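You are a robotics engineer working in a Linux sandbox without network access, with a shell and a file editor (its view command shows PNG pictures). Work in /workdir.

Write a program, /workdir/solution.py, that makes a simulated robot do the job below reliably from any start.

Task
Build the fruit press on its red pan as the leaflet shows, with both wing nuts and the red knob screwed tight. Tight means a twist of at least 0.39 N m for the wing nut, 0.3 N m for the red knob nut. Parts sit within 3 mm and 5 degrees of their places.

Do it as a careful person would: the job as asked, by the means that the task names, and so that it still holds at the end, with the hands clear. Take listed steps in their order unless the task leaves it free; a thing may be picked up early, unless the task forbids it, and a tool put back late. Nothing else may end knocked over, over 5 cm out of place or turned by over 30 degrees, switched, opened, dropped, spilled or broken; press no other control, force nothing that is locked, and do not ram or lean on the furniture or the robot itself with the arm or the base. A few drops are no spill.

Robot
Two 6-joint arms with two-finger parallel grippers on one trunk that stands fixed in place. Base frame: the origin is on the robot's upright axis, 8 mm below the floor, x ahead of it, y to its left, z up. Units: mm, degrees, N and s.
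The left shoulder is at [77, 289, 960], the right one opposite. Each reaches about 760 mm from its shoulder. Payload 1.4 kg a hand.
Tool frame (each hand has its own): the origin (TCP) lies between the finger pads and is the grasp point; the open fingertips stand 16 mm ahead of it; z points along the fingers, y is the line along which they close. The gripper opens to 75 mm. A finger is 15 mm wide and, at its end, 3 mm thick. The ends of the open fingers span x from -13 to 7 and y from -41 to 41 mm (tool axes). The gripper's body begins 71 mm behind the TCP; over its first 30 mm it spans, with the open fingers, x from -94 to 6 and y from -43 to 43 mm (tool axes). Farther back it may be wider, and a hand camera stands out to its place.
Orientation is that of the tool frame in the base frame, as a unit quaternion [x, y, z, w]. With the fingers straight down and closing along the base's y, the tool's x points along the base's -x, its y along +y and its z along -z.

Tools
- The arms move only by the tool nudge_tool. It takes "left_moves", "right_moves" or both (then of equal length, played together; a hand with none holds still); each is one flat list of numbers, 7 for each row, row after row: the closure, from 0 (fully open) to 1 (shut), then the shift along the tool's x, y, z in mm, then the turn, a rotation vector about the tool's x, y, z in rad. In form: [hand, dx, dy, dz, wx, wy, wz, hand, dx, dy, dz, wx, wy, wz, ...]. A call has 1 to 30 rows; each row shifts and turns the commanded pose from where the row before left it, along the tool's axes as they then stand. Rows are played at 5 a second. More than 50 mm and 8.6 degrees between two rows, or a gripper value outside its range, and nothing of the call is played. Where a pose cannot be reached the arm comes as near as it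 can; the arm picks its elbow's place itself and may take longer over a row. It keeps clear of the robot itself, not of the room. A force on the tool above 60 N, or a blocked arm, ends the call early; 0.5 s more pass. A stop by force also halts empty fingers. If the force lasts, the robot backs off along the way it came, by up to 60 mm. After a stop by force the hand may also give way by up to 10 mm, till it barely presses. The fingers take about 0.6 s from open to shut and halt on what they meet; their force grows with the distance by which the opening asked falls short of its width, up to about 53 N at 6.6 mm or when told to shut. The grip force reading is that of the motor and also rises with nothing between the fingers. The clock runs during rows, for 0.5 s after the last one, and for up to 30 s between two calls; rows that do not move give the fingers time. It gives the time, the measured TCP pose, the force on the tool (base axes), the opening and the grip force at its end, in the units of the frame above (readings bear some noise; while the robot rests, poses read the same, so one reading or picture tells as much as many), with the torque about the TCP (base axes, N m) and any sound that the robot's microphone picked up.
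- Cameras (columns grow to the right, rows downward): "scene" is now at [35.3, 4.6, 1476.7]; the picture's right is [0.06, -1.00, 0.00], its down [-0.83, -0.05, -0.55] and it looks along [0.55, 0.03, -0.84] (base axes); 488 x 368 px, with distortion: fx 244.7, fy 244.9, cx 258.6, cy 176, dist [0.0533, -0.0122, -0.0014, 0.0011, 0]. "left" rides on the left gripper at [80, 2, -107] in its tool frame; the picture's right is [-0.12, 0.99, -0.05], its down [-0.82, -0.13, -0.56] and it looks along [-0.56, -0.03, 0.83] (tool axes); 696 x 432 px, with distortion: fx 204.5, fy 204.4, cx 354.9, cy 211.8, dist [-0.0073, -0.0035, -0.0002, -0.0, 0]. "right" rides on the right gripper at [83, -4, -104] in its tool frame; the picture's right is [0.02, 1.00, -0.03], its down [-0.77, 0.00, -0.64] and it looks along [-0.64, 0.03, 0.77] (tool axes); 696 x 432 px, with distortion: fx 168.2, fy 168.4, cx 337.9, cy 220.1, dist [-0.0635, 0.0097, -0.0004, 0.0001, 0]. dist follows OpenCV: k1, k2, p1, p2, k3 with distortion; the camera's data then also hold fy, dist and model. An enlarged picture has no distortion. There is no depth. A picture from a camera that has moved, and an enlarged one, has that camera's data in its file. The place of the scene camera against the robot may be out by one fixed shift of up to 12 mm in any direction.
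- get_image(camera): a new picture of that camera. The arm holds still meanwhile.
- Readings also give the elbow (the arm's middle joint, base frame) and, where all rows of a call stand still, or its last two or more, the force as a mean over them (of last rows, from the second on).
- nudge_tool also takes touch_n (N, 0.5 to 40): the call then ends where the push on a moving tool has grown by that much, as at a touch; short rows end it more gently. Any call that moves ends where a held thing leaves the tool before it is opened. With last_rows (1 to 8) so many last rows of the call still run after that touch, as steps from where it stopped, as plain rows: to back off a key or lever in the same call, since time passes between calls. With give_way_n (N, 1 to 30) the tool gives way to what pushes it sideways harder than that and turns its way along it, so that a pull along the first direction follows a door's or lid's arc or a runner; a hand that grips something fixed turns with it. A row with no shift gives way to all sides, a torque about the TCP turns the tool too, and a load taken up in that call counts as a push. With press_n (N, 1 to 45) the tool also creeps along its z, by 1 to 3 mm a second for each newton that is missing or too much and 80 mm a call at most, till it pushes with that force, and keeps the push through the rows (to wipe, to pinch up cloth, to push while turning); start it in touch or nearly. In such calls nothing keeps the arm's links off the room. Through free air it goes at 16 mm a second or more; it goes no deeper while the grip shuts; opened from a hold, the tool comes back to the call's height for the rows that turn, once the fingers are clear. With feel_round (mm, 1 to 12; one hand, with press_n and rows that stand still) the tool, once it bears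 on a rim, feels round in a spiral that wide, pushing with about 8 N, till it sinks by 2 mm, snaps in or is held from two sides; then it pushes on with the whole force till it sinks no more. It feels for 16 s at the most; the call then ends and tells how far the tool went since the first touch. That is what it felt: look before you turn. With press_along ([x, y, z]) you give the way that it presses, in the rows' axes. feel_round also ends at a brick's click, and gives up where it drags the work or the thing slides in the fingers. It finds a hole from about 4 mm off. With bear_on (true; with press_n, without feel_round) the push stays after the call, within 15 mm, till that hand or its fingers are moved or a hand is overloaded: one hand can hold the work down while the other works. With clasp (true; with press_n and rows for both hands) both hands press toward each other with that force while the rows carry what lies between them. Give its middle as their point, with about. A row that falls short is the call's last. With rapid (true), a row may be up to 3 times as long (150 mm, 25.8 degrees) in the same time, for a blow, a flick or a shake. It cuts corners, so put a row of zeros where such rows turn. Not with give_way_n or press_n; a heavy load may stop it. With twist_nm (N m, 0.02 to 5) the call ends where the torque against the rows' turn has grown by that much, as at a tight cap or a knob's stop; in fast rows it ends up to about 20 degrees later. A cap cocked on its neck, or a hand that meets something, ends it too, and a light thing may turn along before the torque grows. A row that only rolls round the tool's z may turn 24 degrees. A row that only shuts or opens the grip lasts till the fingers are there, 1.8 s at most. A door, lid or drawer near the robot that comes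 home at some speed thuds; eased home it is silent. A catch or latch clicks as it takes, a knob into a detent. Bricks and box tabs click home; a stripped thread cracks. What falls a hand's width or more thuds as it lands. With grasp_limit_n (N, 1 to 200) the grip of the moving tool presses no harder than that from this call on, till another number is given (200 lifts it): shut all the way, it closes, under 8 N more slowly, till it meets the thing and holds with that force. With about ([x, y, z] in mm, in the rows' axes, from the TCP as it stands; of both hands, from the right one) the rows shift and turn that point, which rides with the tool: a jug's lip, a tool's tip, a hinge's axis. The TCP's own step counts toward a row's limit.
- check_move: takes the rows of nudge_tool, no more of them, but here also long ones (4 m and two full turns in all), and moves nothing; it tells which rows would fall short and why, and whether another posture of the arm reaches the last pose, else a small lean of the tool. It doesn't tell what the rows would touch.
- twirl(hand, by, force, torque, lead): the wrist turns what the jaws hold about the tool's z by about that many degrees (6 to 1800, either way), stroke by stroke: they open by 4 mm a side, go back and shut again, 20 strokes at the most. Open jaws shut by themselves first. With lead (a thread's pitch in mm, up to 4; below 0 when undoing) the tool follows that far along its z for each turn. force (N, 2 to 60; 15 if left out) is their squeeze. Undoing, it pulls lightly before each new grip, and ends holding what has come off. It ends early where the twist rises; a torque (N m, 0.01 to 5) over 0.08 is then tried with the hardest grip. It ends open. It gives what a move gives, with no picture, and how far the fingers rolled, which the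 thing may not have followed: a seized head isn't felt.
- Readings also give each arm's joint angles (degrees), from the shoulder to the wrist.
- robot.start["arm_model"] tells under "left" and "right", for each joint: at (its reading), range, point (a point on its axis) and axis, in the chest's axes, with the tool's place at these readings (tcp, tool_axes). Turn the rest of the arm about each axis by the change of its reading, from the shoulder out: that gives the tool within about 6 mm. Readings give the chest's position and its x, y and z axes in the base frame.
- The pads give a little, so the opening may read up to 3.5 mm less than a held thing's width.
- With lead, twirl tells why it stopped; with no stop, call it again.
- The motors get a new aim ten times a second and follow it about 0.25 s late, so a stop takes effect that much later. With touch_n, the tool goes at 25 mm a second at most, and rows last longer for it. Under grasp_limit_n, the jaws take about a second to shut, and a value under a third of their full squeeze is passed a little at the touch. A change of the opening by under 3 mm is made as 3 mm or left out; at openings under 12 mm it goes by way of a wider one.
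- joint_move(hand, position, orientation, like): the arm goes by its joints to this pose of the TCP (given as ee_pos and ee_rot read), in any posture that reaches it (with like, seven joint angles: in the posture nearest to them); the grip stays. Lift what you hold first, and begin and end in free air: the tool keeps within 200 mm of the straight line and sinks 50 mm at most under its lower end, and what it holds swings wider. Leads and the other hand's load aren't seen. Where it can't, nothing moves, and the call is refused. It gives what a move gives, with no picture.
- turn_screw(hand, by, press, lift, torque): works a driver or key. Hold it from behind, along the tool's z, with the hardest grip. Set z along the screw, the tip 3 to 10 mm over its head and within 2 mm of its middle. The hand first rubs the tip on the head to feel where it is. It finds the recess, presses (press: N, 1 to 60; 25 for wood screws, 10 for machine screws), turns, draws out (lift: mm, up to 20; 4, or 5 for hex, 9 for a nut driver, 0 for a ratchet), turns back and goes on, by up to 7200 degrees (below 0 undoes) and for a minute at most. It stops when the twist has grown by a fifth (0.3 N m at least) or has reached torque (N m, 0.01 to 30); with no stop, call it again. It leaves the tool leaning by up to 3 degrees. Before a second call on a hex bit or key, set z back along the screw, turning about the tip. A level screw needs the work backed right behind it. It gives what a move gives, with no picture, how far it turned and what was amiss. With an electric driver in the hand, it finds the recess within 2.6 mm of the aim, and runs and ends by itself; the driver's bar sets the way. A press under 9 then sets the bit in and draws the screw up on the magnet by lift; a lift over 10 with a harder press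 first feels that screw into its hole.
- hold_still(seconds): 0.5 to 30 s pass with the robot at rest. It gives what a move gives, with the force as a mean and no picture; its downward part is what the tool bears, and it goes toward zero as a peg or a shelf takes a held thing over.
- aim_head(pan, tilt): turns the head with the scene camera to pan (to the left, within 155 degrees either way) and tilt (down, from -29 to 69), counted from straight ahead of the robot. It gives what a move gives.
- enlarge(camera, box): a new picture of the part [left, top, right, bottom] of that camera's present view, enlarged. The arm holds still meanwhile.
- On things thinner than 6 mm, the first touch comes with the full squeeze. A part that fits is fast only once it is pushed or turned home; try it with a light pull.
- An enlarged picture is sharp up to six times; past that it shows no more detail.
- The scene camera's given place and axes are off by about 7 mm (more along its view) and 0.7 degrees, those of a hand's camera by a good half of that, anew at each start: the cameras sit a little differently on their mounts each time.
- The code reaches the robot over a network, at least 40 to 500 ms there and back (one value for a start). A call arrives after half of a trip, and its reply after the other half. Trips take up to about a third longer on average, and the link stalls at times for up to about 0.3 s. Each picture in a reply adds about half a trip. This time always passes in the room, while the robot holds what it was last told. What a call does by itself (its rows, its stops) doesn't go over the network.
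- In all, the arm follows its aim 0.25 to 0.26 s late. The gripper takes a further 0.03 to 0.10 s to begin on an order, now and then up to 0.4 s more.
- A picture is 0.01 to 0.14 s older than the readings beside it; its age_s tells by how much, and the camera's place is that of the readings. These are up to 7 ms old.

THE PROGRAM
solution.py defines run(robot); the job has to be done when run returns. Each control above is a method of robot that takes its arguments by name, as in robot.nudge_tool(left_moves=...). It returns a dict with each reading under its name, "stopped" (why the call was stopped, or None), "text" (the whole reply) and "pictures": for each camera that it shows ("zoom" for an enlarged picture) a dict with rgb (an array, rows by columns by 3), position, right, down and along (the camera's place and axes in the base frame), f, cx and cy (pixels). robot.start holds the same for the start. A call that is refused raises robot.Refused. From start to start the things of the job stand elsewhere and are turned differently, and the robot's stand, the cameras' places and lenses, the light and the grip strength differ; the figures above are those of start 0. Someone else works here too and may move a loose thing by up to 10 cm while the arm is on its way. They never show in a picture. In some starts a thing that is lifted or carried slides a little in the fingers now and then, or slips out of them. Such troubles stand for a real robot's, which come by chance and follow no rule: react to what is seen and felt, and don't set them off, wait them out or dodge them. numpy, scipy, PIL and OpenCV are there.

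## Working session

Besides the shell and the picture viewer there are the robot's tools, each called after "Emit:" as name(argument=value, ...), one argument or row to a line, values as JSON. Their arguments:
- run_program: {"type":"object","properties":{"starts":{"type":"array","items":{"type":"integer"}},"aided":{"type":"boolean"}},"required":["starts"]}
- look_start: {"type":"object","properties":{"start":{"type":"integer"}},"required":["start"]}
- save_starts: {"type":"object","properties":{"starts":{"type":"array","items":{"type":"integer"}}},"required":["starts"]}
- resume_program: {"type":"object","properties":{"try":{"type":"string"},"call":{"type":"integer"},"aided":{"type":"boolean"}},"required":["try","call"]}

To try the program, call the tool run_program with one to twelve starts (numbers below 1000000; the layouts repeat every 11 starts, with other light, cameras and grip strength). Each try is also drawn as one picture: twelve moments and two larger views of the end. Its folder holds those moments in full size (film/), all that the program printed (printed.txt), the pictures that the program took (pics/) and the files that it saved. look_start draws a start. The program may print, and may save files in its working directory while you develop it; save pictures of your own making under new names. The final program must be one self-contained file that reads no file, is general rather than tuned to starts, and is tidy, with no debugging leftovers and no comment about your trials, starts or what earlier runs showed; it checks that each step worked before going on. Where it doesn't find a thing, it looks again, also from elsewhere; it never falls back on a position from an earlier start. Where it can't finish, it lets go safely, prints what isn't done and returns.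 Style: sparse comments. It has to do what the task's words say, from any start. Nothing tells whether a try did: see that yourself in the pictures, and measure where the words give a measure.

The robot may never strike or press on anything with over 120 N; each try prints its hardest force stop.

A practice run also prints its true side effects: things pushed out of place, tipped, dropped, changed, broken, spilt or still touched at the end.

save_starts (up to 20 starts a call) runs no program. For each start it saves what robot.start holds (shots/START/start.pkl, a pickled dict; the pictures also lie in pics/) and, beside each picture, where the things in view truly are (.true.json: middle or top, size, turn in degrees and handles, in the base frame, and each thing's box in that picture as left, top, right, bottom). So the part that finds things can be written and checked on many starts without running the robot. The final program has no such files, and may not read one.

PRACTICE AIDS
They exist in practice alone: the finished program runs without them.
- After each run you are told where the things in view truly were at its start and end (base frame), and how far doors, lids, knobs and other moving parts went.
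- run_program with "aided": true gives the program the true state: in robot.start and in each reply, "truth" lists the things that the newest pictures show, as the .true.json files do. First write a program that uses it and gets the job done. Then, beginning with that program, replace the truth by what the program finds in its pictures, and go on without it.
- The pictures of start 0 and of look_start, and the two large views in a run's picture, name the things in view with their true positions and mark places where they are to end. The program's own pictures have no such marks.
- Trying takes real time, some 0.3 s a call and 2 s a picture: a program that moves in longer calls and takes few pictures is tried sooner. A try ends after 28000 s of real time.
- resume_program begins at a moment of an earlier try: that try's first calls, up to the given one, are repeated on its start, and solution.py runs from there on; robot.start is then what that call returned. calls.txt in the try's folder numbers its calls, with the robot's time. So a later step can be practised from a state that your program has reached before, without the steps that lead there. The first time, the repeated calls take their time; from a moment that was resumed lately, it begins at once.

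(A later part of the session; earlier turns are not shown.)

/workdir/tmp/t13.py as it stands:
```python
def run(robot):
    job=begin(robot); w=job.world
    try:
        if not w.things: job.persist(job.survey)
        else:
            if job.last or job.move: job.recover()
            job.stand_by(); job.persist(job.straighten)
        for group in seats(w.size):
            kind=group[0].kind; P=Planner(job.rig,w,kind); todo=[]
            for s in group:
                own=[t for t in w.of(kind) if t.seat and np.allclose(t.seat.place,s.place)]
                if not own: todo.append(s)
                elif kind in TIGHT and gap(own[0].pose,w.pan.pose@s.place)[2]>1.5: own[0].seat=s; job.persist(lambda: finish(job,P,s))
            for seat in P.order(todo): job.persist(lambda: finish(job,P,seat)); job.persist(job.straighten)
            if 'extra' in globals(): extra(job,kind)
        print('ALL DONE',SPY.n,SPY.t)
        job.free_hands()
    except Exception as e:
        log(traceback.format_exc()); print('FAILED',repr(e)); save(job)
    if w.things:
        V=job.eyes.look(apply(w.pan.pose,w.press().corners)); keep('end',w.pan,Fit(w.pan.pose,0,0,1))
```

```bash
cd /workdir && python3 build.py dev/hook.py tmp/t13.py && cat dev/hook.py && cat src/screw.py && cat dev/lg.sh
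```

```text
import pickle, time, traceback, os
np.set_printoptions(precision=1, suppress=True, linewidth=220)
LOG = open('log.txt', 'w', buffering=1); T0 = time.time()
class Spy:
    def __init__(s, robot, n=0): s._r, s.start, s.Refused, s.n, s.t, s.truth = robot, robot.start, robot.Refused, n, 0, None
    def __getattr__(s, name):
        def call(**k):
            r = getattr(s._r, name)(**k); s.n += 1; s.t = r.get('time_s', s.t); s.last = r
            if r.get('truth'): s.truth = r['truth']
            extra = [l for l in r['text'].split('\n') if not l.startswith(('time_s', 'left_', 'right_', 'chest', 'head pan', 'left joints', 'right joints', 'truth', 'stops so far'))]
            if name not in ('enlarge', 'get_image') and (r.get('stopped') or extra): log('  !!', name, r.get('stopped'), str(extra)[:300])
            return r
        return call
SPY = None
def log(*a): print(f'{SPY.n:4d} {SPY.t:5.0f} {time.time()-T0:5.0f}', *a, file=LOG)
def pg(a, b):
    g = gap(a, b); return f'{g[:3]}{np.degrees(g[3:])}'
def after(cls, name, fn):
    old = getattr(cls, name)
    def new(s, *a, **k):
        r = old(s, *a, **k); fn(s, r, *a); return r
    setattr(cls, name, new)
def vd(v): return dict(jpg=cv2.imencode('.jpg', v.rgb, [1, 93])[1], f=v.f, centre=v.centre, pose=v.pose)
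def state(job):
    w, rig = job.world, job.rig; m = job.move
    return dict(n=SPY.n, scene=rig.scene, lens=rig.lens, arms={h: {k: v for k, v in a.__dict__.items() if k not in ('rig', 'palm')} for h, a in rig.arms.items()},
        world={k: getattr(w, k) for k in ('size', 'table', 'clutter', 'flats', 'plinth', 'clearings', 'letdowns')}, homes=[t.home for t in w.things], last=job.last and job.last[0] in w.things and (w.things.index(job.last[0]), job.last[1]), things=[(t.kind, t.pose, t.seat and tuple(t.seat)) for t in w.things], grip=job.grip, spot=job.spot, bench=job.eyes.bench,
        move=m and mv(w, m))
def mv(w, m): return (m.cost, m.arm.hand, w.things.index(m.thing), tuple(m.grasp), *m[4:])
def save(job, tag=''):
    pickle.dump(state(job) | dict(backdrop=getattr(job, 'packed', None)), open(f'state{SPY.n}.pkl', 'wb')); log('STATE', SPY.n, tag)
def restore(robot, S):
    job = Job.__new__(Job); rig = job.rig = Rig.__new__(Rig); w = job.world = World(); rig.robot, rig.scene, rig.lens, rig.arms, rig.reply = robot, S['scene'], S['lens'], {}, None
    for h, d in S['arms'].items():
        a = rig.arms[h] = Arm.__new__(Arm); a.__dict__.update(d); a.rig = rig; a.palm = palm_shape(a.mount[:3, 3])
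    w.__dict__.update(S['world']); w.resize(w.size)
    for k, p, s in S['things']:
        t = Thing(k, w.shapes[k], p); w.things.append(t)
        t.seat = s and min((x for g in seats(w.size) for x in g if x.kind == k), key=lambda x: norm(x.place[:3, 3] - s[1][:3, 3]))
    m = S['move']; job.move = m and Move(m[0], rig.arms[m[1]], w.things[m[2]], Grasp(*m[3]), *m[4:]); job.grip = S['grip']; job.spot = S.get('spot'); job.eyes = Eyes(rig, w)
    m = S.get('last'); job.last = None if not m else (w.things[m[0]], m[1]) if len(m) == 2 else (w.things[m[2]], m[4])
    job.eyes.bench = S.get('bench', job.eyes.bench)
    if S.get('backdrop') is not None: w.backdrop = tones(cv2.imdecode(S['backdrop'][0], 1)), cv2.imdecode(S['backdrop'][1], 0) > 0
    job.packed = S.get('backdrop')
    for t, h in zip(w.things, S.get('homes', [])): t.home = h
    return job
JOB = None; VIEWS = []
def keep(tag, thing, fit):
    if os.path.exists(f'look{SPY.n}_{tag}.pkl'): return
    pickle.dump(dict(views=[vd(v) for v in VIEWS], state=state(JOB), thing=JOB.world.things.index(thing), fit=tuple(fit), truth=SPY.truth), open(f'look{SPY.n}_{tag}.pkl', 'wb'))
def qual(fit): return f'q{fit.quality:.2f} s{fit.seen:.1f}'
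def _look(s, r, *a): VIEWS[:] = r
after(Eyes, 'look', _look)
after(Eyes, 'survey', lambda s, r: log('survey size %.3f' % s.world.size, len(s.world.things)))
after(World, 'remember', lambda s, r, v: setattr(JOB, 'packed', (cv2.imencode('.jpg', v.rgb, [1, 97])[1], cv2.imencode('.png', np.uint8(s.backdrop[1]))[1])))
after(Job, 'survey', lambda s, r: save(s, 'surveyed'))
after(Job, 'fill', lambda s, r, *a: save(s))
after(Screwing, 'run', lambda s, r, *a: save(s.job))
after(Job, 'recover', lambda s, r: save(s, 'recovered'))
def before(cls, name, fn):
    old = getattr(cls, name)
    def new(s, *a, **k):
        fn(s, *a); return old(s, *a, **k)
    setattr(cls, name, new)
_astray = Eyes.astray; QUIET = []
def astray(s, things, arm):
    QUIET[:] = [0]; r = _astray(s, things, arm); q = QUIET[1:]; QUIET.clear()
    log('    WATCH', arm.miss(), arm.force, ' '.join(f'{f.quality:.2f}/{f.seen:.1f}' for f in sorted(q, key=lambda f: f.quality)[:5]))
    if r: keep('watch', r[0], Fit(r[0].pose, 0, 0, 1))
    return r
Eyes.astray = astray
def _trouble(s, msg):
    Exception.__init__(s, msg); log('TROUBLE', msg, [f.name for f in traceback.extract_stack()[-8:-1] if f.name != 'new']); print(SPY.n, msg[:70])
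    global WOES; WOES += 1
    if WOES > MOST_WOES: raise RuntimeError('too many troubles')
WOES, MOST_WOES, SEEKING = 0, 6, [0]
Trouble.__init__ = _trouble
before(Job, 'recover', lambda s: save(s, 'to recover'))
def _seek(s, spots, views):
    if spots: log('  SEEK', np.array(spots)); pickle.dump(dict(views=[vd(v) for v in views], state=state(s), thing=0, fit=(None,) * 4, truth=SPY.truth), open(f'look{SPY.n}_seek.pkl', 'wb'))
before(Job, 'seek', _seek)
_find = World.find
def find(s, kinds, views, *a):
    n = len(s.things); t0 = time.process_time(); _find(s, kinds, views, *a); SEEKING[0] += time.process_time() - t0
    if SEEKING[0] > 420: raise RuntimeError('seeking too long')
    if a[1] < 0.45 and kinds not in ALIKE[:3] or len(a) > 3:
        for t in s.things[n:]:
            s.things.remove(t); log('  FOUND', t.kind, t.at, 'up %.2f' % t.pose[2, 2], 'least', a[1], qual(s.pin_down(t.kind, t.pose, views))); s.things.append(t)
World.find = find
after(Eyes, 'anchor', lambda s, r, v: log('    anchor', qual(r), pg(r.pose, s.world.pan.pose)))
after(World, 'move_press', lambda s, r, p: log('    PRESS MOVED', p[:3, 3], np.degrees(yaw_of(p)).round(1)))
after(Eyes, 'in_hand', lambda s, r, a, t, v, *k: (log('    in_hand', qual(r), pg(inv(a.tool()) @ r.pose, inv(a.tool()) @ t.pose)), keep('hand', t, r)))
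after(Eyes, 'standing', lambda s, r, t, *a: QUIET.append(r) if QUIET else (log('    standing', qual(r), pg(r.pose, t.pose)), keep('stand', t, r)))
after(Eyes, 'seated', lambda s, r, t, p, *a: (log('  SEATED', t.kind, qual(r), pg(inv(s.world.pan.pose) @ r.pose, p)), keep('seat', t, r)))
after(Eyes, 'askew', lambda s, r, st: (log('  ASKEW', [pg(inv(s.world.pan.pose @ t.seat.place) @ t.pose, np.eye(4)) + str(t.seat.place[:2, 3]) for t in r]), r and print(SPY.n, 'askew', len(r)), keep('lean', s.world.pan, Fit(s.world.pan.pose, 0, 0, 1))))
after(Planner, 'next_move', lambda s, r, *a: log('MOVE', r[0].thing.kind, r[0].thing.at, r[0].arm.hand, 'direct' if r[1] else 'STAGE', f'cost {r[0].cost:.1f} tilt {np.degrees(np.arcsin(-r[0].grasp.tool[2,0])):.0f} w {r[0].grasp.width:.1f} short {r[0].short:.1f}'))
after(Job, 'pick', lambda s, r, m: log('    gripped', m.arm.width, m.arm.miss(), m.arm.force))
after(Job, 'aim', lambda s, r, *a: log('    aimed', s.move.arm.miss(), s.move.arm.force))
after(Job, 'sink', lambda s, r, h, *a: log(f'    sink {h:.1f}', s.move.arm.miss(), s.move.arm.force, s.move.arm.width))
after(Arm, 'shake', lambda s, r, *a: log('    SHAKEN'))
def tr(name): return [(t['centre'], t.get('yaw')) for t in SPY.truth or [] if name in t['name']]
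before(Screwing, 'bear_on', lambda s: log('  BEAR yaw %.0f' % np.degrees(yaw_of(s.thing.pose)), np.array(firm_sweep(s.costs, s.thing.kind, yaw_of(s.thing.pose))) * [1, 57.3, 57.3, 57.3]))
after(Screwing, '__init__', lambda s, r, *a: log('SCREW', s.thing.kind, s.arm.hand, np.degrees(free_sweep(s.costs, s.thing.kind)[1:])))
after(Job, 'descend', lambda s, r, a, *k: log('    descended', pg(a.goal, a.tool()), a.force))
after(Screwing, 'bear_on', lambda s, r: log('  BORE %.2f held' % r, s.holder.width, pg(s.holder.goal, s.holder.tool()), s.holder.force))
after(Screwing, 'swing', lambda s, r, *a: log(f'    swing {np.degrees(s.azimuth):.0f}', pg(s.arm.goal, s.arm.tool()), s.arm.force, f'tw {s.twist():.2f} w', s.arm.width, 'G', SPY.last[s.arm.hand + '_gripper_force'], 'H', gap(s.holder.goal, s.holder.tool())[[0, 1, 5]] * [1, 1, 57.3]))
after(Screwing, 'follow', lambda s, r, *a: log('  STROKE F', pg(inv(s.world.pan.pose) @ s.thing.pose, s.thing.seat.place)))
after(Screwing, 'look', lambda s, r: log('    pan', tr('pan')))
def begin(robot, resume=None):
    global SPY, JOB
    import glob
    S = resume and pickle.load(open(resume, 'rb'))
    if not S and robot.start['time_s'] > 1:
        Q = {h: fused_joints(h, robot.start) for h in SIDE}
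        A = [pickle.load(open(p, 'rb')) for p in sorted(glob.glob('/workdir/runs/*/state*.pkl'), reverse=True)]
        D = [max(np.abs(a['q'] - Q[h]).max() for h, a in S['arms'].items()) for S in A]; S = A[np.argmin(D)]
        print('state', S['n'], min(D)); assert min(D) < 0.01
    SPY = Spy(robot, S['n'] if S else 0)
    JOB = restore(SPY, S) if S else Job(SPY)
    return JOB


PITCH, MOST_TURNS = 1.25, 10
TIGHT = {"nut": 0.39, "knob": 0.3}
SNUG, SPARE = 0.15, 1.62


class Screwing:
    """One hand holds the pan while the other turns a nut down, stroke by stroke."""

    def __init__(self, job, thing):
        self.job, self.world, self.thing = job, job.world, thing
        self.holder, self.rim, self.costs = share_out(job.rig, job.world, thing)
        self.arm, self.tilt, self.azimuth = self.holder.other, 0.0, 0.0
        self.span, self.idle = SPAN[thing.kind] * job.world.size, [0.0]

    def grasp(self):
        return turning_grasp(self.thing.kind, self.tilt, self.world.size)

    def tool(self):
        height = (self.world.pan.pose @ self.thing.seat.place)[2, 3]
        return upright([*self.thing.at[:2], height], self.azimuth) @ self.grasp().tool

    def take_rim(self):
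        """Puts the holding fingers astride the pan's rim, still open."""
        job, holder, rim = self.job, self.holder, self.world.pan.pose @ self.rim
        job.withdraw(self.arm)
        holder.open_to(RIM_GAPE)
        job.travel(holder, raised(rim, 25))
        job.descend(holder, rim, 25)

    def leave(self):
        """Takes both hands off the press."""
        job, arm, holder = self.job, self.arm, self.holder
        job.check(arm.glide(drawn_in(arm, raised(arm.goal, [35]))[0], 10))
        job.withdraw(arm)
        job.check(holder.glide(raised(holder.goal, 25), 10, opening=RIM_GAPE))
        job.withdraw(holder)

    def next_grip(self, sweep):
        """Where a stroke begins, and the width there; a wing nut is taken by its hub or, a quarter turn on, by its wing tips."""
        if self.thing.kind != "nut":
            return sweep.high, self.span
        quarters, rest = divmod(sweep.high + 0.08 - yaw_of(self.thing.pose), np.pi / 2)
        return sweep.high - max(rest - 0.08, 0), self.span if quarters % 2 else self.grasp().width

    def look(self):
        fit = self.job.eyes.seated(self.thing, self.thing.seat.place, ("scene", self.arm.hand))
        if fit.quality > 0.3:
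            self.thing.pose = upright(fit.pose[:3, 3], yaw_of(fit.pose))
        return fit.quality > 0.3

    def go_to(self, tilt, azimuth):
        """Brings the open fingers down around the nut."""
        self.tilt, self.azimuth = tilt, azimuth
        self.job.travel(self.arm, raised(self.tool(), 28))
        self.look()
        self.job.descend(self.arm, self.tool(), 22)

    def swing(self, azimuth, rest=1, **options):
        """Swings the hand round the nut."""
        arm, angle, axis = self.arm, azimuth - self.azimuth, pose(self.thing.at)
        self.azimuth = azimuth
        back = lambda s: axis @ upright([0, 0, 0], (s - 1) * angle) @ inv(axis) @ self.tool()
        stray = gap(arm.goal, back(0))
        arm.goal = self.tool()
        return arm.run(arm.rows(lambda s: arm.joints_for(nudged(back(s), (1 - s) * stray)), turn=0.128), rest, **options)

    def follow(self, start):
        """The shut jaws tell where the nut is and how far it has turned."""
        thing, tool = self.thing, self.arm.tool()
        across = unit(tool[:3, 1] * [1, 1, 0])
        self.azimuth += wrap(np.arctan2(-across[0], across[1]) - self.azimuth)
        self.arm.goal, angle = tool, self.azimuth - start
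        shift = 0.7 * (apply(tool, PAD) - thing.at) @ across * across + UP * PITCH * angle / (2 * np.pi)
        thing.pose = nudged(thing.pose, self.gripped() * np.r_[shift, 0, 0, angle])

    def gripped(self):
        return self.arm.width > 2

    def twist(self):
        arm = self.arm
        return arm.torque[2] + np.cross(arm.tool()[:3, 3] - self.thing.at, arm.force)[2] / 1000

    def tightness(self):
        return self.twist() - np.clip(np.median(self.idle), 0, 0.2)

    def let_go(self):
        felt = self.gripped()
        self.arm.open_to(self.span + GAPE, 1)
        if not self.look() and not felt:
            self.world.things.remove(self.thing)
            raise Trouble(f"the {self.thing.kind} is gone from its thread")

    def run_down(self):
        """Turns the nut until it begins to bind."""
        sweep = free_sweep(self.costs, self.thing.kind)
        self.go_to(sweep.tilt, self.next_grip(sweep)[0])
        for count in range(1, int(MOST_TURNS * 2 * np.pi / (sweep.high - sweep.low))):
            start, width = self.next_grip(sweep)
            self.job.check(self.swing(start, opening=self.span + GAPE, twist_nm=0.35))
            self.arm.trim()
            stopped = self.swing(sweep.low, 2, opening=0, twist_nm=0.25)
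            self.idle.append(self.twist())
            self.follow(start)
            if stopped or self.tightness() > SNUG:
                return self.let_go()
            if abs(self.arm.width + 0.5 - width) > 3.5 or count % 6 == 0:
                self.let_go()
        raise Trouble(f"the {self.thing.kind} doesn't come to its seat")

    def bear_on(self):
        """Holds the pan and turns the nut on by small steps; tells the greatest twist that it took."""
        if self.holder.closure < 1:
            self.holder.open_to(0, 1)
        if not 1.5 < self.holder.width < 9:
            raise Trouble("the fingers have missed the pan's rim")
        sweep, wanted = firm_sweep(self.costs, self.thing.kind, yaw_of(self.thing.pose)), TIGHT[self.thing.kind] * SPARE
        self.go_to(sweep.tilt, sweep.high)
        slipped, twist, most = self.arm.open_to(0, 2), 0.0, 0.0
        while self.gripped() and not slipped and most - 0.12 < twist < wanted and self.azimuth > sweep.low:
            step = np.clip((wanted - twist) / 2, 0.05, 0.16 if self.arm.width < 36 else 0.05)
            slipped = self.swing(max(sweep.low, self.azimuth - step), 3)
            twist = self.tightness() * (self.arm.width > 14)
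            most = max(most, twist)
        self.follow(sweep.high)
        self.swing(self.azimuth)
        wedged = self.tightness() > max(most / 2, 0.25)
        self.let_go()
        return SNUG if slipped or wedged else most

    def tighten(self):
        """Tells whether the nut got tight; where the grip yields first, less twist to spare has to do."""
        most = 0.0
        for spare in np.linspace(SPARE, 1.05, 7):
            twist = self.bear_on()
            most = max(most, twist)
            if twist < SNUG or most >= TIGHT[self.thing.kind] * spare:
                return twist >= SNUG
        raise Trouble(f"the fingers slip on the {self.thing.kind}")

    def run(self):
        self.take_rim()
        self.arm.open_to(self.span + GAPE)
        for attempt in range(5):
            if attempt or self.world.proud(self.thing, self.thing.seat) > 1:
                self.run_down()
            if self.tighten() and self.world.proud(self.thing, self.thing.seat) < 3:
                return self.leave()
        raise Trouble(f"the {self.thing.kind} doesn't get tight")
cut -c1-135 /workdir/runs/$1/log.txt | grep -v "anchor\|STROKE F\|w [56][0-9]\.\|w 4[5-7]\.\| pan \[" | awk '{ if ($0 ~ /tw -?0\.0/) n++; else {if (n) print "   ... " n " free"; n=0; print}}'
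```

Emit:
run_program(
  starts=[27,28,31,32],
  aided=true,
)

```text
start 27: the program ran to its end; ended at 2023 s after 1058 calls; force stops 0; side effects: none; picture: runs/038_start27/film.png
truly, at the start (base frame, mm): press pan middle [516.0, -160.0, 826.0], turned 100.0 degrees; foot ring middle [367.0, 173.0, 744.0], turned -131.0 degrees; oak stave middle [451.0, -369.0, 784.0], turned 85.0 degrees; oak stave middle [417.0, -430.0, 784.0], turned 71.0 degrees; oak stave middle [466.0, -475.0, 784.0], turned 73.0 degrees; oak stave middle [649.0, -431.0, 780.0], turned 179.0 degrees; oak stave middle [580.0, -396.0, 780.0], turned 71.0 degrees; oak stave middle [556.0, -573.0, 780.0], turned -53.0 degrees; oak stave middle [594.0, -455.0, 780.0], turned -24.0 degrees; oak stave middle [648.0, -506.0, 780.0], turned 100.0 degrees; long sleeve middle [368.0, -302.0, 762.0], turned 171.0 degrees; short sleeve middle [394.0, -467.0, 758.0], turned -139.0 degrees; long sleeve middle [374.0, -437.0, 767.0], turned -29.0 degrees; short sleeve middle [392.0, -519.0, 758.0], turned 0.0 degrees; top hoop middle [522.0, 160.0, 744.0], turned 87.0 degrees; press plate middle [298.0, -362.0, 801.0], turned 63.0 degrees
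truly, at the end (base frame, mm): press pan middle [516.0, -160.0, 826.0], turned 100.0 degrees; foot ring middle [507.0, -161.0, 757.0], turned -80.0 degrees; oak stave middle [498.0, -107.0, 801.0], turned 10.0 degrees; oak stave middle [516.0, -215.0, 801.0], turned -171.0 degrees; oak stave middle [539.0, -117.0, 801.0], turned 145.0 degrees; oak stave middle [453.0, -171.0, 801.0], turned -80.0 degrees; oak stave middle [561.0, -152.0, 801.0], turned 100.0 degrees; oak stave middle [553.0, -192.0, 801.0], turned 55.0 degrees; oak stave middle [476.0, -206.0, 801.0], turned -35.0 degrees; oak stave middle [462.0, -130.0, 801.0], turned -125.0 degrees; long sleeve middle [524.0, -253.0, 792.0], turned -22.0 degrees; short sleeve middle [491.0, -69.0, 863.0], turned -118.0 degrees; long sleeve middle [491.0, -69.0, 792.0], turned 43.0 degrees; short sleeve middle [524.0, -253.0, 863.0], turned -24.0 degrees; top hoop middle [507.0, -161.0, 832.0], turned 100.0 degrees; press plate middle [509.0, -162.0, 813.0], turned 87.0 degrees
455 askew 1
ALL DONE 1055 2019.0

start 28: the program ran to its end; ended at 1903 s after 974 calls; force stops 0; side effects: none; picture: runs/038_start28/film.png
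truly, at the start (base frame, mm): press pan middle [425.0, -86.0, 840.0], turned -73.0 degrees; foot ring middle [263.0, 181.0, 758.0], turned 102.0 degrees; oak stave middle [455.0, -322.0, 799.0], turned 100.0 degrees; oak stave middle [443.0, -365.0, 799.0], turned 108.0 degrees; oak stave middle [423.0, -481.0, 799.0], turned -101.0 degrees; oak stave middle [486.0, -497.0, 799.0], turned 100.0 degrees; oak stave middle [587.0, -330.0, 794.0], turned -129.0 degrees; oak stave middle [639.0, -475.0, 794.0], turned 77.0 degrees; oak stave middle [687.0, -505.0, 794.0], turned -2.0 degrees; oak stave middle [592.0, -382.0, 794.0], turned -15.0 degrees; long sleeve middle [389.0, -352.0, 782.0], turned -137.0 degrees; short sleeve middle [350.0, -280.0, 767.0], turned -17.0 degrees; long sleeve middle [414.0, -377.0, 782.0], turned -14.0 degrees; short sleeve middle [415.0, -529.0, 772.0], turned 76.0 degrees; top hoop middle [413.0, 221.0, 758.0], turned -93.0 degrees; press plate middle [313.0, -362.0, 815.0], turned -52.0 degrees
truly, at the end (base frame, mm): press pan middle [424.0, -86.0, 840.0], turned -74.0 degrees; foot ring middle [434.0, -83.0, 771.0], turned -74.0 degrees; oak stave middle [449.0, -136.0, 816.0], turned -164.0 degrees; oak stave middle [460.0, -34.0, 816.0], turned 152.0 degrees; oak stave middle [418.0, -30.0, 816.0], turned -163.0 degrees; oak stave middle [380.0, -99.0, 816.0], turned -74.0 degrees; oak stave middle [408.0, -132.0, 816.0], turned 152.0 degrees; oak stave middle [483.0, -109.0, 816.0], turned -118.0 degrees; oak stave middle [385.0, -57.0, 816.0], turned 62.0 degrees; oak stave middle [487.0, -68.0, 816.0], turned 106.0 degrees; long sleeve middle [460.0, -173.0, 806.0], turned -36.0 degrees; short sleeve middle [407.0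, 7.0, 878.0], turned 82.0 degrees; long sleeve middle [407.0, 8.0, 806.0], turned 127.0 degrees; short sleeve middle [460.0, -173.0, 878.0], turned 138.0 degrees; top hoop middle [433.0, -83.0, 847.0], turned -74.0 degrees; press plate middle [435.0, -83.0, 828.0], turned 0.0 degrees
478 askew 1
ALL DONE 971 1899.7

start 31: the program ran to its end; ended at 2368 s after 1079 calls; force stops 0; side effects: none; picture: runs/038_start31/film.png
truly, at the start (base frame, mm): press pan middle [483.0, 151.0, 839.0], turned -87.0 degrees; foot ring middle [305.0, 425.0, 762.0], turned 98.0 degrees; oak stave middle [508.0, -241.0, 800.0], turned 72.0 degrees; oak stave middle [420.0, -255.0, 800.0], turned 10.0 degrees; oak stave middle [504.0, -174.0, 800.0], turned -66.0 degrees; oak stave middle [482.0, -278.0, 800.0], turned 93.0 degrees; oak stave middle [623.0, -73.0, 795.0], turned -163.0 degrees; oak stave middle [721.0, -65.0, 795.0], turned -24.0 degrees; oak stave middle [516.0, -300.0, 800.0], turned -82.0 degrees; long sleeve middle [445.0, -195.0, 784.0], turned -141.0 degrees; short sleeve middle [401.0, -103.0, 775.0], turned 126.0 degrees; long sleeve middle [409.0, -152.0, 784.0], turned 56.0 degrees; short sleeve middle [406.0, -292.0, 775.0], turned 53.0 degrees; top hoop middle [464.0, 441.0, 762.0], turned -49.0 degrees; press plate middle [314.0, -135.0, 815.0], turned -152.0 degrees; screw beam middle [304.0, 93.0, 806.0], turned 87.0 degrees
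truly, at the end (base frame, mm): press pan middle [478.0, 153.0, 839.0], turned -93.0 degrees; foot ring middle [486.0, 152.0, 774.0], turned 87.0 degrees; oak stave middle [521.0, 113.0, 816.0], turned 42.0 degrees; oak stave middle [538.0, 149.0, 816.0], turned 86.0 degrees; oak stave middle [483.0, 101.0, 816.0], turned -3.0 degrees; oak stave middle [448.0, 117.0, 816.0], turned 132.0 degrees; oak stave middle [434.0, 155.0, 816.0], turned -93.0 degrees; oak stave middle [452.0, 190.0, 816.0], turned 42.0 degrees; oak stave middle [525.0, 186.0, 816.0], turned -48.0 degrees; oak stave middle [489.0, 203.0, 816.0], turned -3.0 degrees; long sleeve middle [491.0, 240.0, 807.0], turned -122.0 degrees; short sleeve middle [482.0, 65.0, 875.0], turned 64.0 degrees; long sleeve middle [482.0, 64.0, 807.0], turned 159.0 degrees; short sleeve middle [491.0, 240.0, 875.0], turned 47.0 degrees; top hoop middle [487.0, 152.0, 845.0], turned -93.0 degrees; press plate middle [486.0, 151.0, 827.0], turned -88.0 degrees
ALL DONE 1076 2361.5

start 32: the program ran to its end; ended at 2382 s after 1124 calls; force stops 0; side effects: none; picture: runs/038_start32/film.png
truly, at the start (base frame, mm): press pan middle [553.0, 130.0, 840.0], turned -95.0 degrees; foot ring middle [361.0, 424.0, 763.0], turned 126.0 degrees; oak stave middle [511.0, -114.0, 801.0], turned 107.0 degrees; oak stave middle [538.0, -164.0, 801.0], turned 89.0 degrees; oak stave middle [556.0, -210.0, 801.0], turned 79.0 degrees; oak stave middle [674.0, -202.0, 796.0], turned -71.0 degrees; oak stave middle [795.0, -176.0, 796.0], turned -165.0 degrees; oak stave middle [695.0, -124.0, 796.0], turned -147.0 degrees; oak stave middle [611.0, -164.0, 801.0], turned 96.0 degrees; oak stave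 middle [731.0, -282.0, 796.0], turned -68.0 degrees; long sleeve middle [488.0, -264.0, 785.0], turned -58.0 degrees; short sleeve middle [466.0, -115.0, 775.0], turned 72.0 degrees; long sleeve middle [497.0, -78.0, 785.0], turned 161.0 degrees; short sleeve middle [514.0, -210.0, 775.0], turned 54.0 degrees; top hoop middle [522.0, 441.0, 763.0], turned -130.0 degrees; press plate middle [370.0, -118.0, 817.0], turned -118.0 degrees
truly, at the end (base frame, mm): press pan middle [544.0, 129.0, 840.0], turned -101.0 degrees; foot ring middle [553.0, 127.0, 775.0], turned 79.0 degrees; oak stave middle [597.0, 156.0, 817.0], turned 124.0 degrees; oak stave middle [605.0, 117.0, 817.0], turned 79.0 degrees; oak stave middle [583.0, 84.0, 817.0], turned 34.0 degrees; oak stave middle [510.0, 98.0, 817.0], turned -56.0 degrees; oak stave middle [524.0, 170.0, 817.0], turned -146.0 degrees; oak stave middle [544.0, 76.0, 817.0], turned 169.0 degrees; oak stave middle [564.0, 178.0, 817.0], turned 169.0 degrees; oak stave middle [502.0, 137.0, 817.0], turned -101.0 degrees; long sleeve middle [536.0, 39.0, 808.0], turned -77.0 degrees; short sleeve middle [535.0, 39.0, 876.0], turned 114.0 degrees; long sleeve middle [569.0, 215.0, 808.0], turned 98.0 degrees; short sleeve middle [570.0, 214.0, 876.0], turned 47.0 degrees; top hoop middle [552.0, 127.0, 847.0], turned -101.0 degrees; press plate middle [555.0, 127.0, 829.0], turned -153.0 degrees
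ALL DONE 1121 2376.4
```

```bash
cd /workdir; for s in 27 28 31 32; do echo == $s; grep -h "TROUBLE\|ASKEW\|BORE\|SEATED plate\|SEATED knob\|SEATED handle\|SEATED beam\|PRESS MOVED\|!!" runs/038_start$s/log.txt | cut -c1-170; done
```

```text
== 27
  78   154   269     PRESS MOVED [ 509.6 -157.3  745.9] 100.5
 115   220   350     PRESS MOVED [ 508.  -156.9  746.8] 100.2
 131   244   379   ASKEW []
 160   285   431   ASKEW []
 195   336   490   ASKEW []
 228   386   549   ASKEW []
 259   435   605   ASKEW []
 285   472   651   ASKEW []
 318   522   704   ASKEW []
 350   572   757   ASKEW []
 386   631   820   ASKEW []
 422   685   883   ASKEW []
 455   742   963   ASKEW ['[ 0.5 -0.6  1. ][-6.4  0.1  0.1][ 0.  54.8]']
 467   767   983   ASKEW []
 492   804  1023   SEATED plate q0.75 s1.2 [-0.9 -2.1  0.5][-0.3 -0.1  0. ]
 497   813  1033   ASKEW []
 526   856  1089   ASKEW []
 557   902  1137   ASKEW []
 582   938  1188   SEATED beam q0.64 s2.7 [ 0.3 -0.1 -1.4][ 0.1 -0.1  0.3]
 587   946  1197   ASKEW []
 673  1185  1582   !! nudge_tool stopped in row 12 (right hand): the torque grew by the amount asked; the commanded pose is now the measured one ['stopped in row 12 (righ
 692  1210  1665   BORE 0.40 held 5.1 [ 0.9  0.2 -0.3][ 0.1 -0.4 -0.2] [ 3.3 -0.9 -0.4]
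 707  1233  1742   BORE 0.40 held 5.1 [ 1.   0.3 -0.2][ 0.1 -0.5 -0.3] [ 1.5 -0.8  0.1]
 722  1255  1814   BORE 0.42 held 5.1 [ 1.3  0.3 -0.1][ 0.1 -0.6 -0.2] [ 2.6 -1.  -0.3]
 735  1273  1873   BORE 0.56 held 5.1 [ 1.3  0.4 -0.1][ 0.1 -0.5 -0.2] [ 2.6 -0.8  0.1]
 744  1291  1916   ASKEW []
 823  1513  2322   !! nudge_tool stopped in row 16 (left hand): the torque grew by the amount asked; the commanded pose is now the measured one ['stopped in row 16 (left 
 845  1544  2419   BORE 0.68 held 6.2 [1.  0.7 0.2][ 0.1  0.2 -0.4] [-1.8 -0.2  4. ]
 854  1561  2454   ASKEW []
 878  1597  2491   SEATED handle q0.67 s2.8 [ 0.9 -0.2 -1. ][-0.1 -0.1  0.2]
 883  1606  2500   ASKEW []
 905  1638  2539   SEATED knob q0.56 s2.7 [ 0.3 -0.   8.3][ 0.4 -0.7  0. ]
 916  1662  2554   SEATED knob q0.62 s1.6 [ 0.2 -0.2  8.4][ 0.  -0.1  0. ]
 935  1713  2658   SEATED knob q0.55 s1.2 [0.2 0.2 6.5][ 1.8 -0.4 -0. ]
 950  1761  2773   SEATED knob q0.53 s1.2 [0.3 0.3 5.3][  1.4   0.2 -60.7]
 965  1807  2878   SEATED knob q0.55 s1.2 [0.4 0.  4. ][ 0.3 -0.7  0. ]
 980  1854  2982   SEATED knob q0.53 s1.2 [0.2 0.2 2.2][ 1.5  0.6 -0. ]
 995  1902  3092   SEATED knob q0.58 s1.2 [ 0.  -0.4  1.3][-1.   0.2  0. ]
1010  1950  3195   SEATED knob q0.60 s1.3 [ 0.3 -0.1 -0.3][ 1.  -0.8  0. ]
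1012  1957  3206   !! nudge_tool stopped in row 9 (right hand): the torque grew by the amount asked; the commanded pose is now the measured one ['stopped in row 9 (right 
1015  1959  3210   SEATED knob q0.64 s1.7 [ 0.3 -0.2 -0.2][-0. -0.  0.]
1019  1964  3229   SEATED knob q0.70 s1.8 [ 0.3 -0.3 -0.2][-0.  -0.2  0. ]
1032  1983  3302   SEATED knob q0.60 s1.6 [ 0.4 -0.2 -0.3][ 0.3 -0.3 -0. ]
1032  1983  3302   BORE 0.38 held 5.2 [1.3 0.1 0.2][-0.1 -0.4 -0.3] [ 3.  -1.4 -0.9]
1035  1987  3317   SEATED knob q0.67 s1.8 [ 0.4 -0.4 -0.2][-0.5 -0.3  0. ]
1046  2002  3367   SEATED knob q0.63 s1.5 [ 0.1 -0.2 -0.1][-0.2  0.2  0. ]
1046  2002  3367   BORE 0.52 held 5.2 [1.4 0.2 0.2][-0.1 -0.4 -0.3] [ 3.3 -2.4 -0.7]
1055  2019  3403   ASKEW []
== 28
 134   259   385   ASKEW []
 167   310   450   ASKEW []
 199   361   508   ASKEW []
 233   413   570   ASKEW []
 262   457   618   ASKEW []
 296   510   682   ASKEW []
 326   556   731   ASKEW []
 375   636   822   ASKEW []
 410   693   887   ASKEW []
 444   746   944   ASKEW []
 478   804  1005   ASKEW ['[ 0.7 -0.4  1.1][-6.5 -0.  -0. ][ 0.  55.3]']
 492   833  1031   ASKEW []
 519   876  1075   SEATED plate q0.69 s1.4 [-0.5 -1.6  0.6][-0.2 -0.1 -0. ]
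 524   884  1084   ASKEW []
 557   934  1138   ASKEW []
 588   981  1185   ASKEW []
 614  1027  1236   SEATED beam q0.60 s2.7 [ 0.1  0.2 -1.3][ 0.1 -0.1  0.1]
 619  1037  1246   ASKEW []
 697  1252  1600   !! nudge_tool stopped in row 15 (right hand): the torque grew by the amount asked; the commanded pose is now the measured one ['stopped in row 15 (righ
 716  1279  1687   BORE 0.63 held 4.7 [-0.7  0.7  0.6][-0.1  0.  -0. ] [-0.2  0.1 -0.7]
 725  1296  1723     PRESS MOVED [418.1 -89.  769.1] 106.2
 725  1296  1724   ASKEW []
 802  1505  2100   !! nudge_tool stopped in row 7 (left hand): the torque grew by the amount asked; the commanded pose is now the measured one ['stopped in row 7 (left ha
 805  1506  2105     PRESS MOVED [419.1 -88.7 769.1] 107.0
 821  1532  2198     PRESS MOVED [418.4 -89.1 769.1] 105.9
 821  1532  2199   BORE 0.80 held 5.0 [-0.2 -0.3 -0. ][-0.3 -0.1  0.5] [ 0.2  2.4 -0.1]
 830  1549  2238   ASKEW []
 857  1594  2296   SEATED handle q0.68 s2.3 [ 0.7 -0.4 -1.1][ 0.  -0.  -0.4]
 862  1602  2305   ASKEW []
 886  1641  2347   SEATED knob q0.63 s2.3 [ 0.1 -0.2  6.6][-0.5 -1.1 -0. ]
 897  1667  2363   SEATED knob q0.60 s1.6 [-0.3  0.3  6.7][  1.2  -0.7 165. ]
 915  1733  2510   SEATED knob q0.67 s1.0 [ 0.1  0.2 26.8][-0.4  0.1 -0. ]
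 930  1797  2654   SEATED knob q0.61 s1.0 [-0.1 -0.5 19.5][ 3.5 -0.6  0. ]
 942  1858  2806   !! nudge_tool stopped in row 14 (right hand): the torque grew by the amount asked; the commanded pose is now the measured one ['stopped in row 14 (righ
 945  1859  2810   SEATED knob q0.48 s1.0 [0.  0.4 0.6][-2.5 -0.2  0. ]
 949  1866  2827   SEATED knob q0.70 s1.6 [-0.  -0.2  0. ][ 0.1  0.1 -0. ]
 962  1884  2890   SEATED knob q0.61 s1.5 [ 0.1 -0.5 -0.1][-0.4 -0.3 -0. ]
 962  1884  2890   BORE 0.52 held 5.4 [-1.4  0.3 -0.1][-0.   0.7  0.3] [-1.5  0.6  1.2]
 971  1900  2923   ASKEW []
== 31
 126   266   387   ASKEW []
 165   335   458   ASKEW []
 222   445   582   ASKEW []
 257   510   652   ASKEW []
 286   563   712   ASKEW []
 326   642   784     PRESS MOVED [488.7 155.1 759.3] 92.6
 340   666   812   ASKEW []
 371   720   863   ASKEW []
 429   828   966   ASKEW []
 448   864   998     PRESS MOVED [490.3 154.5 759. ] 92.6
 467   899  1035   ASKEW []
 506   969  1104   ASKEW []
 539  1029  1168   ASKEW []
 568  1084  1218   SEATED plate q0.69 s1.1 [-0.4  0.4  1.9][ 0.1 -0.3  0. ]
 573  1094  1227   ASKEW []
 611  1162  1296   ASKEW []
 631  1200  1327     PRESS MOVED [489.2 154.7 760. ] 92.9
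 648  1230  1370   ASKEW []
 678  1292  1436   SEATED beam q0.62 s2.8 [ 0.1 -0.2 -1.1][ 0.1 -0.   0.2]
 683  1303  1447   ASKEW []
 754  1512  1775     PRESS MOVED [489.9 156.  760. ] 92.3
 766  1576  1914   !! nudge_tool stopped in row 13 (left hand): the torque grew by the amount asked; the commanded pose is now the measured one ['stopped in row 13 (left 
 786  1607  2020     PRESS MOVED [489.4 156.5 760. ] 90.7
 786  1607  2021   BORE 0.68 held 4.7 [ 0.5 -0.9 -1.7][-0.4 -1.1  1. ] [0.4 1.  1.4]
 795  1625  2069   ASKEW []
 882  1888  2514   !! nudge_tool stopped in row 5 (right hand): the torque grew by the amount asked; the commanded pose is now the measured one ['stopped in row 5 (right 
 912  1935  2657     PRESS MOVED [485.1 156.9 760. ] 88.1
 912  1935  2658   BORE 0.76 held 4.3 [-0.7  0.6  0.1][-0.1  1.2  1.4] [0.2 0.8 1.3]
 921  1954  2700   ASKEW []
 951  2010  2750   SEATED handle q0.60 s2.3 [-0.5 -0.5 -0.9][-0.1  0.   0.3]
 956  2019  2760   ASKEW []
 982  2066  2802   SEATED knob q0.56 s2.8 [ 0.1 -0.3  5.6][-0.3 -0.3  0.8]
 993  2092  2818   SEATED knob q0.58 s1.2 [-0.1  0.4  6.5][-1.4 -0.3 -0. ]
1012  2161  2970   SEATED knob q0.60 s1.3 [ 0.3 -0.1  4.2][-0.2  0.1  0. ]
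1027  2225  3114   SEATED knob q0.59 s1.3 [ 0.1 -0.   2.3][ 0.1  0.5 -0. ]
1042  2288  3266   SEATED knob q0.58 s1.3 [0.1 0.1 0.5][0.2 0.3 0. ]
1046  2310  3314   !! nudge_tool stopped in row 15 (left hand): the torque grew by the amount asked; the commanded pose is now the measured one ['stopped in row 15 (left 
1049  2312  3320   SEATED knob q0.61 s1.2 [-0.7  1.1 23.4][ 0.9 -6.1 -0. ]
1053  2320  3342   SEATED knob q0.69 s2.0 [-0.1 -0.2 -0.3][-0.   0.4  0. ]
1067  2343  3422     PRESS MOVED [484.4 157.1 760. ] 86.9
1067  2343  3423   SEATED knob q0.61 s1.5 [ 0.1  0.2 -0.2][ 0.6 -0.3 -0. ]
1067  2343  3423   BORE 0.51 held 5.1 [ 0.3  0.1 -1.6][-0.2 -0.7  0.5] [0.4 0.5 0.9]
1076  2362  3463   ASKEW []
== 32
 149   304   427   ASKEW []
 204   410   541   ASKEW []
 261   511   646   ASKEW []
 289   559   692   ASKEW []
 345   660   785   ASKEW []
 372   708   831   ASKEW []
 424   801   917   ASKEW []
 474   893  1005   ASKEW []
 510   958  1068   ASKEW []
 544  1017  1125   ASKEW []
 559  1044  1148     PRESS MOVED [561.1 132.6 764.4] 84.9
 576  1074  1182   ASKEW []
 605  1128  1228   SEATED plate q0.67 s1.0 [ 0.  -2.7  1.3][-0.2 -0.1 -0. ]
 610  1138  1237   ASKEW []
 647  1205  1305   ASKEW []
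 678  1262  1368   ASKEW []
 705  1310  1434   SEATED beam q0.59 s2.6 [ 0.1 -0.1 -1. ][ 0.1 -0.1  0.1]
 710  1319  1444   ASKEW []
 794  1573  1856   !! nudge_tool stopped in row 8 (right hand): the torque grew by the amount asked; the commanded pose is now the measured one ['stopped in row 8 (right 
 815  1607  1968     PRESS MOVED [557.5 130.9 764.4] 82.2
 815  1607  1969   BORE 0.76 held 4.3 [ 0.1 -0.3 -0.5][-0.1  1.   1.5] [-0.6  0.8  2.5]
 824  1626  2016   ASKEW []
 906  1878  2442   !! nudge_tool stopped in row 12 (left hand): the torque grew by the amount asked; the commanded pose is now the measured one ['stopped in row 12 (left 
 909  1879  2447     PRESS MOVED [557.6 131.8 764.4] 83.1
 927  1911  2549     PRESS MOVED [554.5 131.8 764.4] 80.9
 927  1911  2550   BORE 0.42 held 5.5 [ 3.2 -1.2  0.4][-1.  -2.   0.5] [-0.8 -1.1  1.7]
 941  1938  2630     PRESS MOVED [552.4 131.  764.4] 79.6
 941  1938  2632   BORE 0.68 held 5.5 [ 5.6 -1.9  0.3][-1.4 -2.9  0.5] [-0.7  0.7  1.6]
 950  1957  2672     PRESS MOVED [553.3 131.3 762.9] 79.5
 950  1957  2673   ASKEW []
 966  1988  2702     PRESS MOVED [551.8 130.4 765. ] 79.7
 977  2007  2724   SEATED handle q0.63 s2.7 [-0.5  0.3 -0.9][-0.3 -0.1  0.1]
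 982  2016  2732     PRESS MOVED [552.8 131.1 763.9] 79.6
 982  2016  2733   ASKEW []
1012  2066  2786   SEATED knob q0.51 s2.7 [ 0.1 -0.2  5.8][-0.8 -0.3  0.5]
1024  2095  2803   SEATED knob q0.55 s1.0 [-0.1  0.2  5.8][ 0.2 -0.  -0. ]
1042  2149  2917   SEATED knob q0.48 s1.0 [0.3 0.2 4.7][ -0.7  -0.1 -60.1]
1057  2200  3038   SEATED knob q0.54 s1.0 [ 0.6 -0.   3.2][-0.5 -0.2  0. ]
1072  2253  3154   SEATED knob q0.45 s1.0 [0.6 0.2 1.9][-0.5  0.3  0. ]
1087  2304  3281   SEATED knob q0.57 s1.1 [0.3 0.2 0.5][-0.2  0.2  0. ]
1093  2330  3333   !! nudge_tool stopped in row 4 (left hand): the torque grew by the amount asked; the commanded pose is now the measured one ['stopped in row 4 (left ha
1096  2331  3338   SEATED knob q0.58 s1.4 [-0.   0.3  0. ][ 0.1 -0.1  0. ]
1100  2338  3354   SEATED knob q0.67 s2.0 [ 0.2  0.2 -0.1][ 0.4 -0.5  0. ]
1112  2358  3427   SEATED knob q0.52 s1.5 [0.3 0.6 0.2][-0.3  0.1 -0. ]
1112  2358  3427   BORE 0.60 held 4.7 [ 1.2 -0.6  0.6][-0.5 -0.9  0.3] [ 2.4  1.1 -0.5]
1121  2376  3464     PRESS MOVED [552.5 131.3 762.6] 79.0
1121  2376  3466   ASKEW []
```

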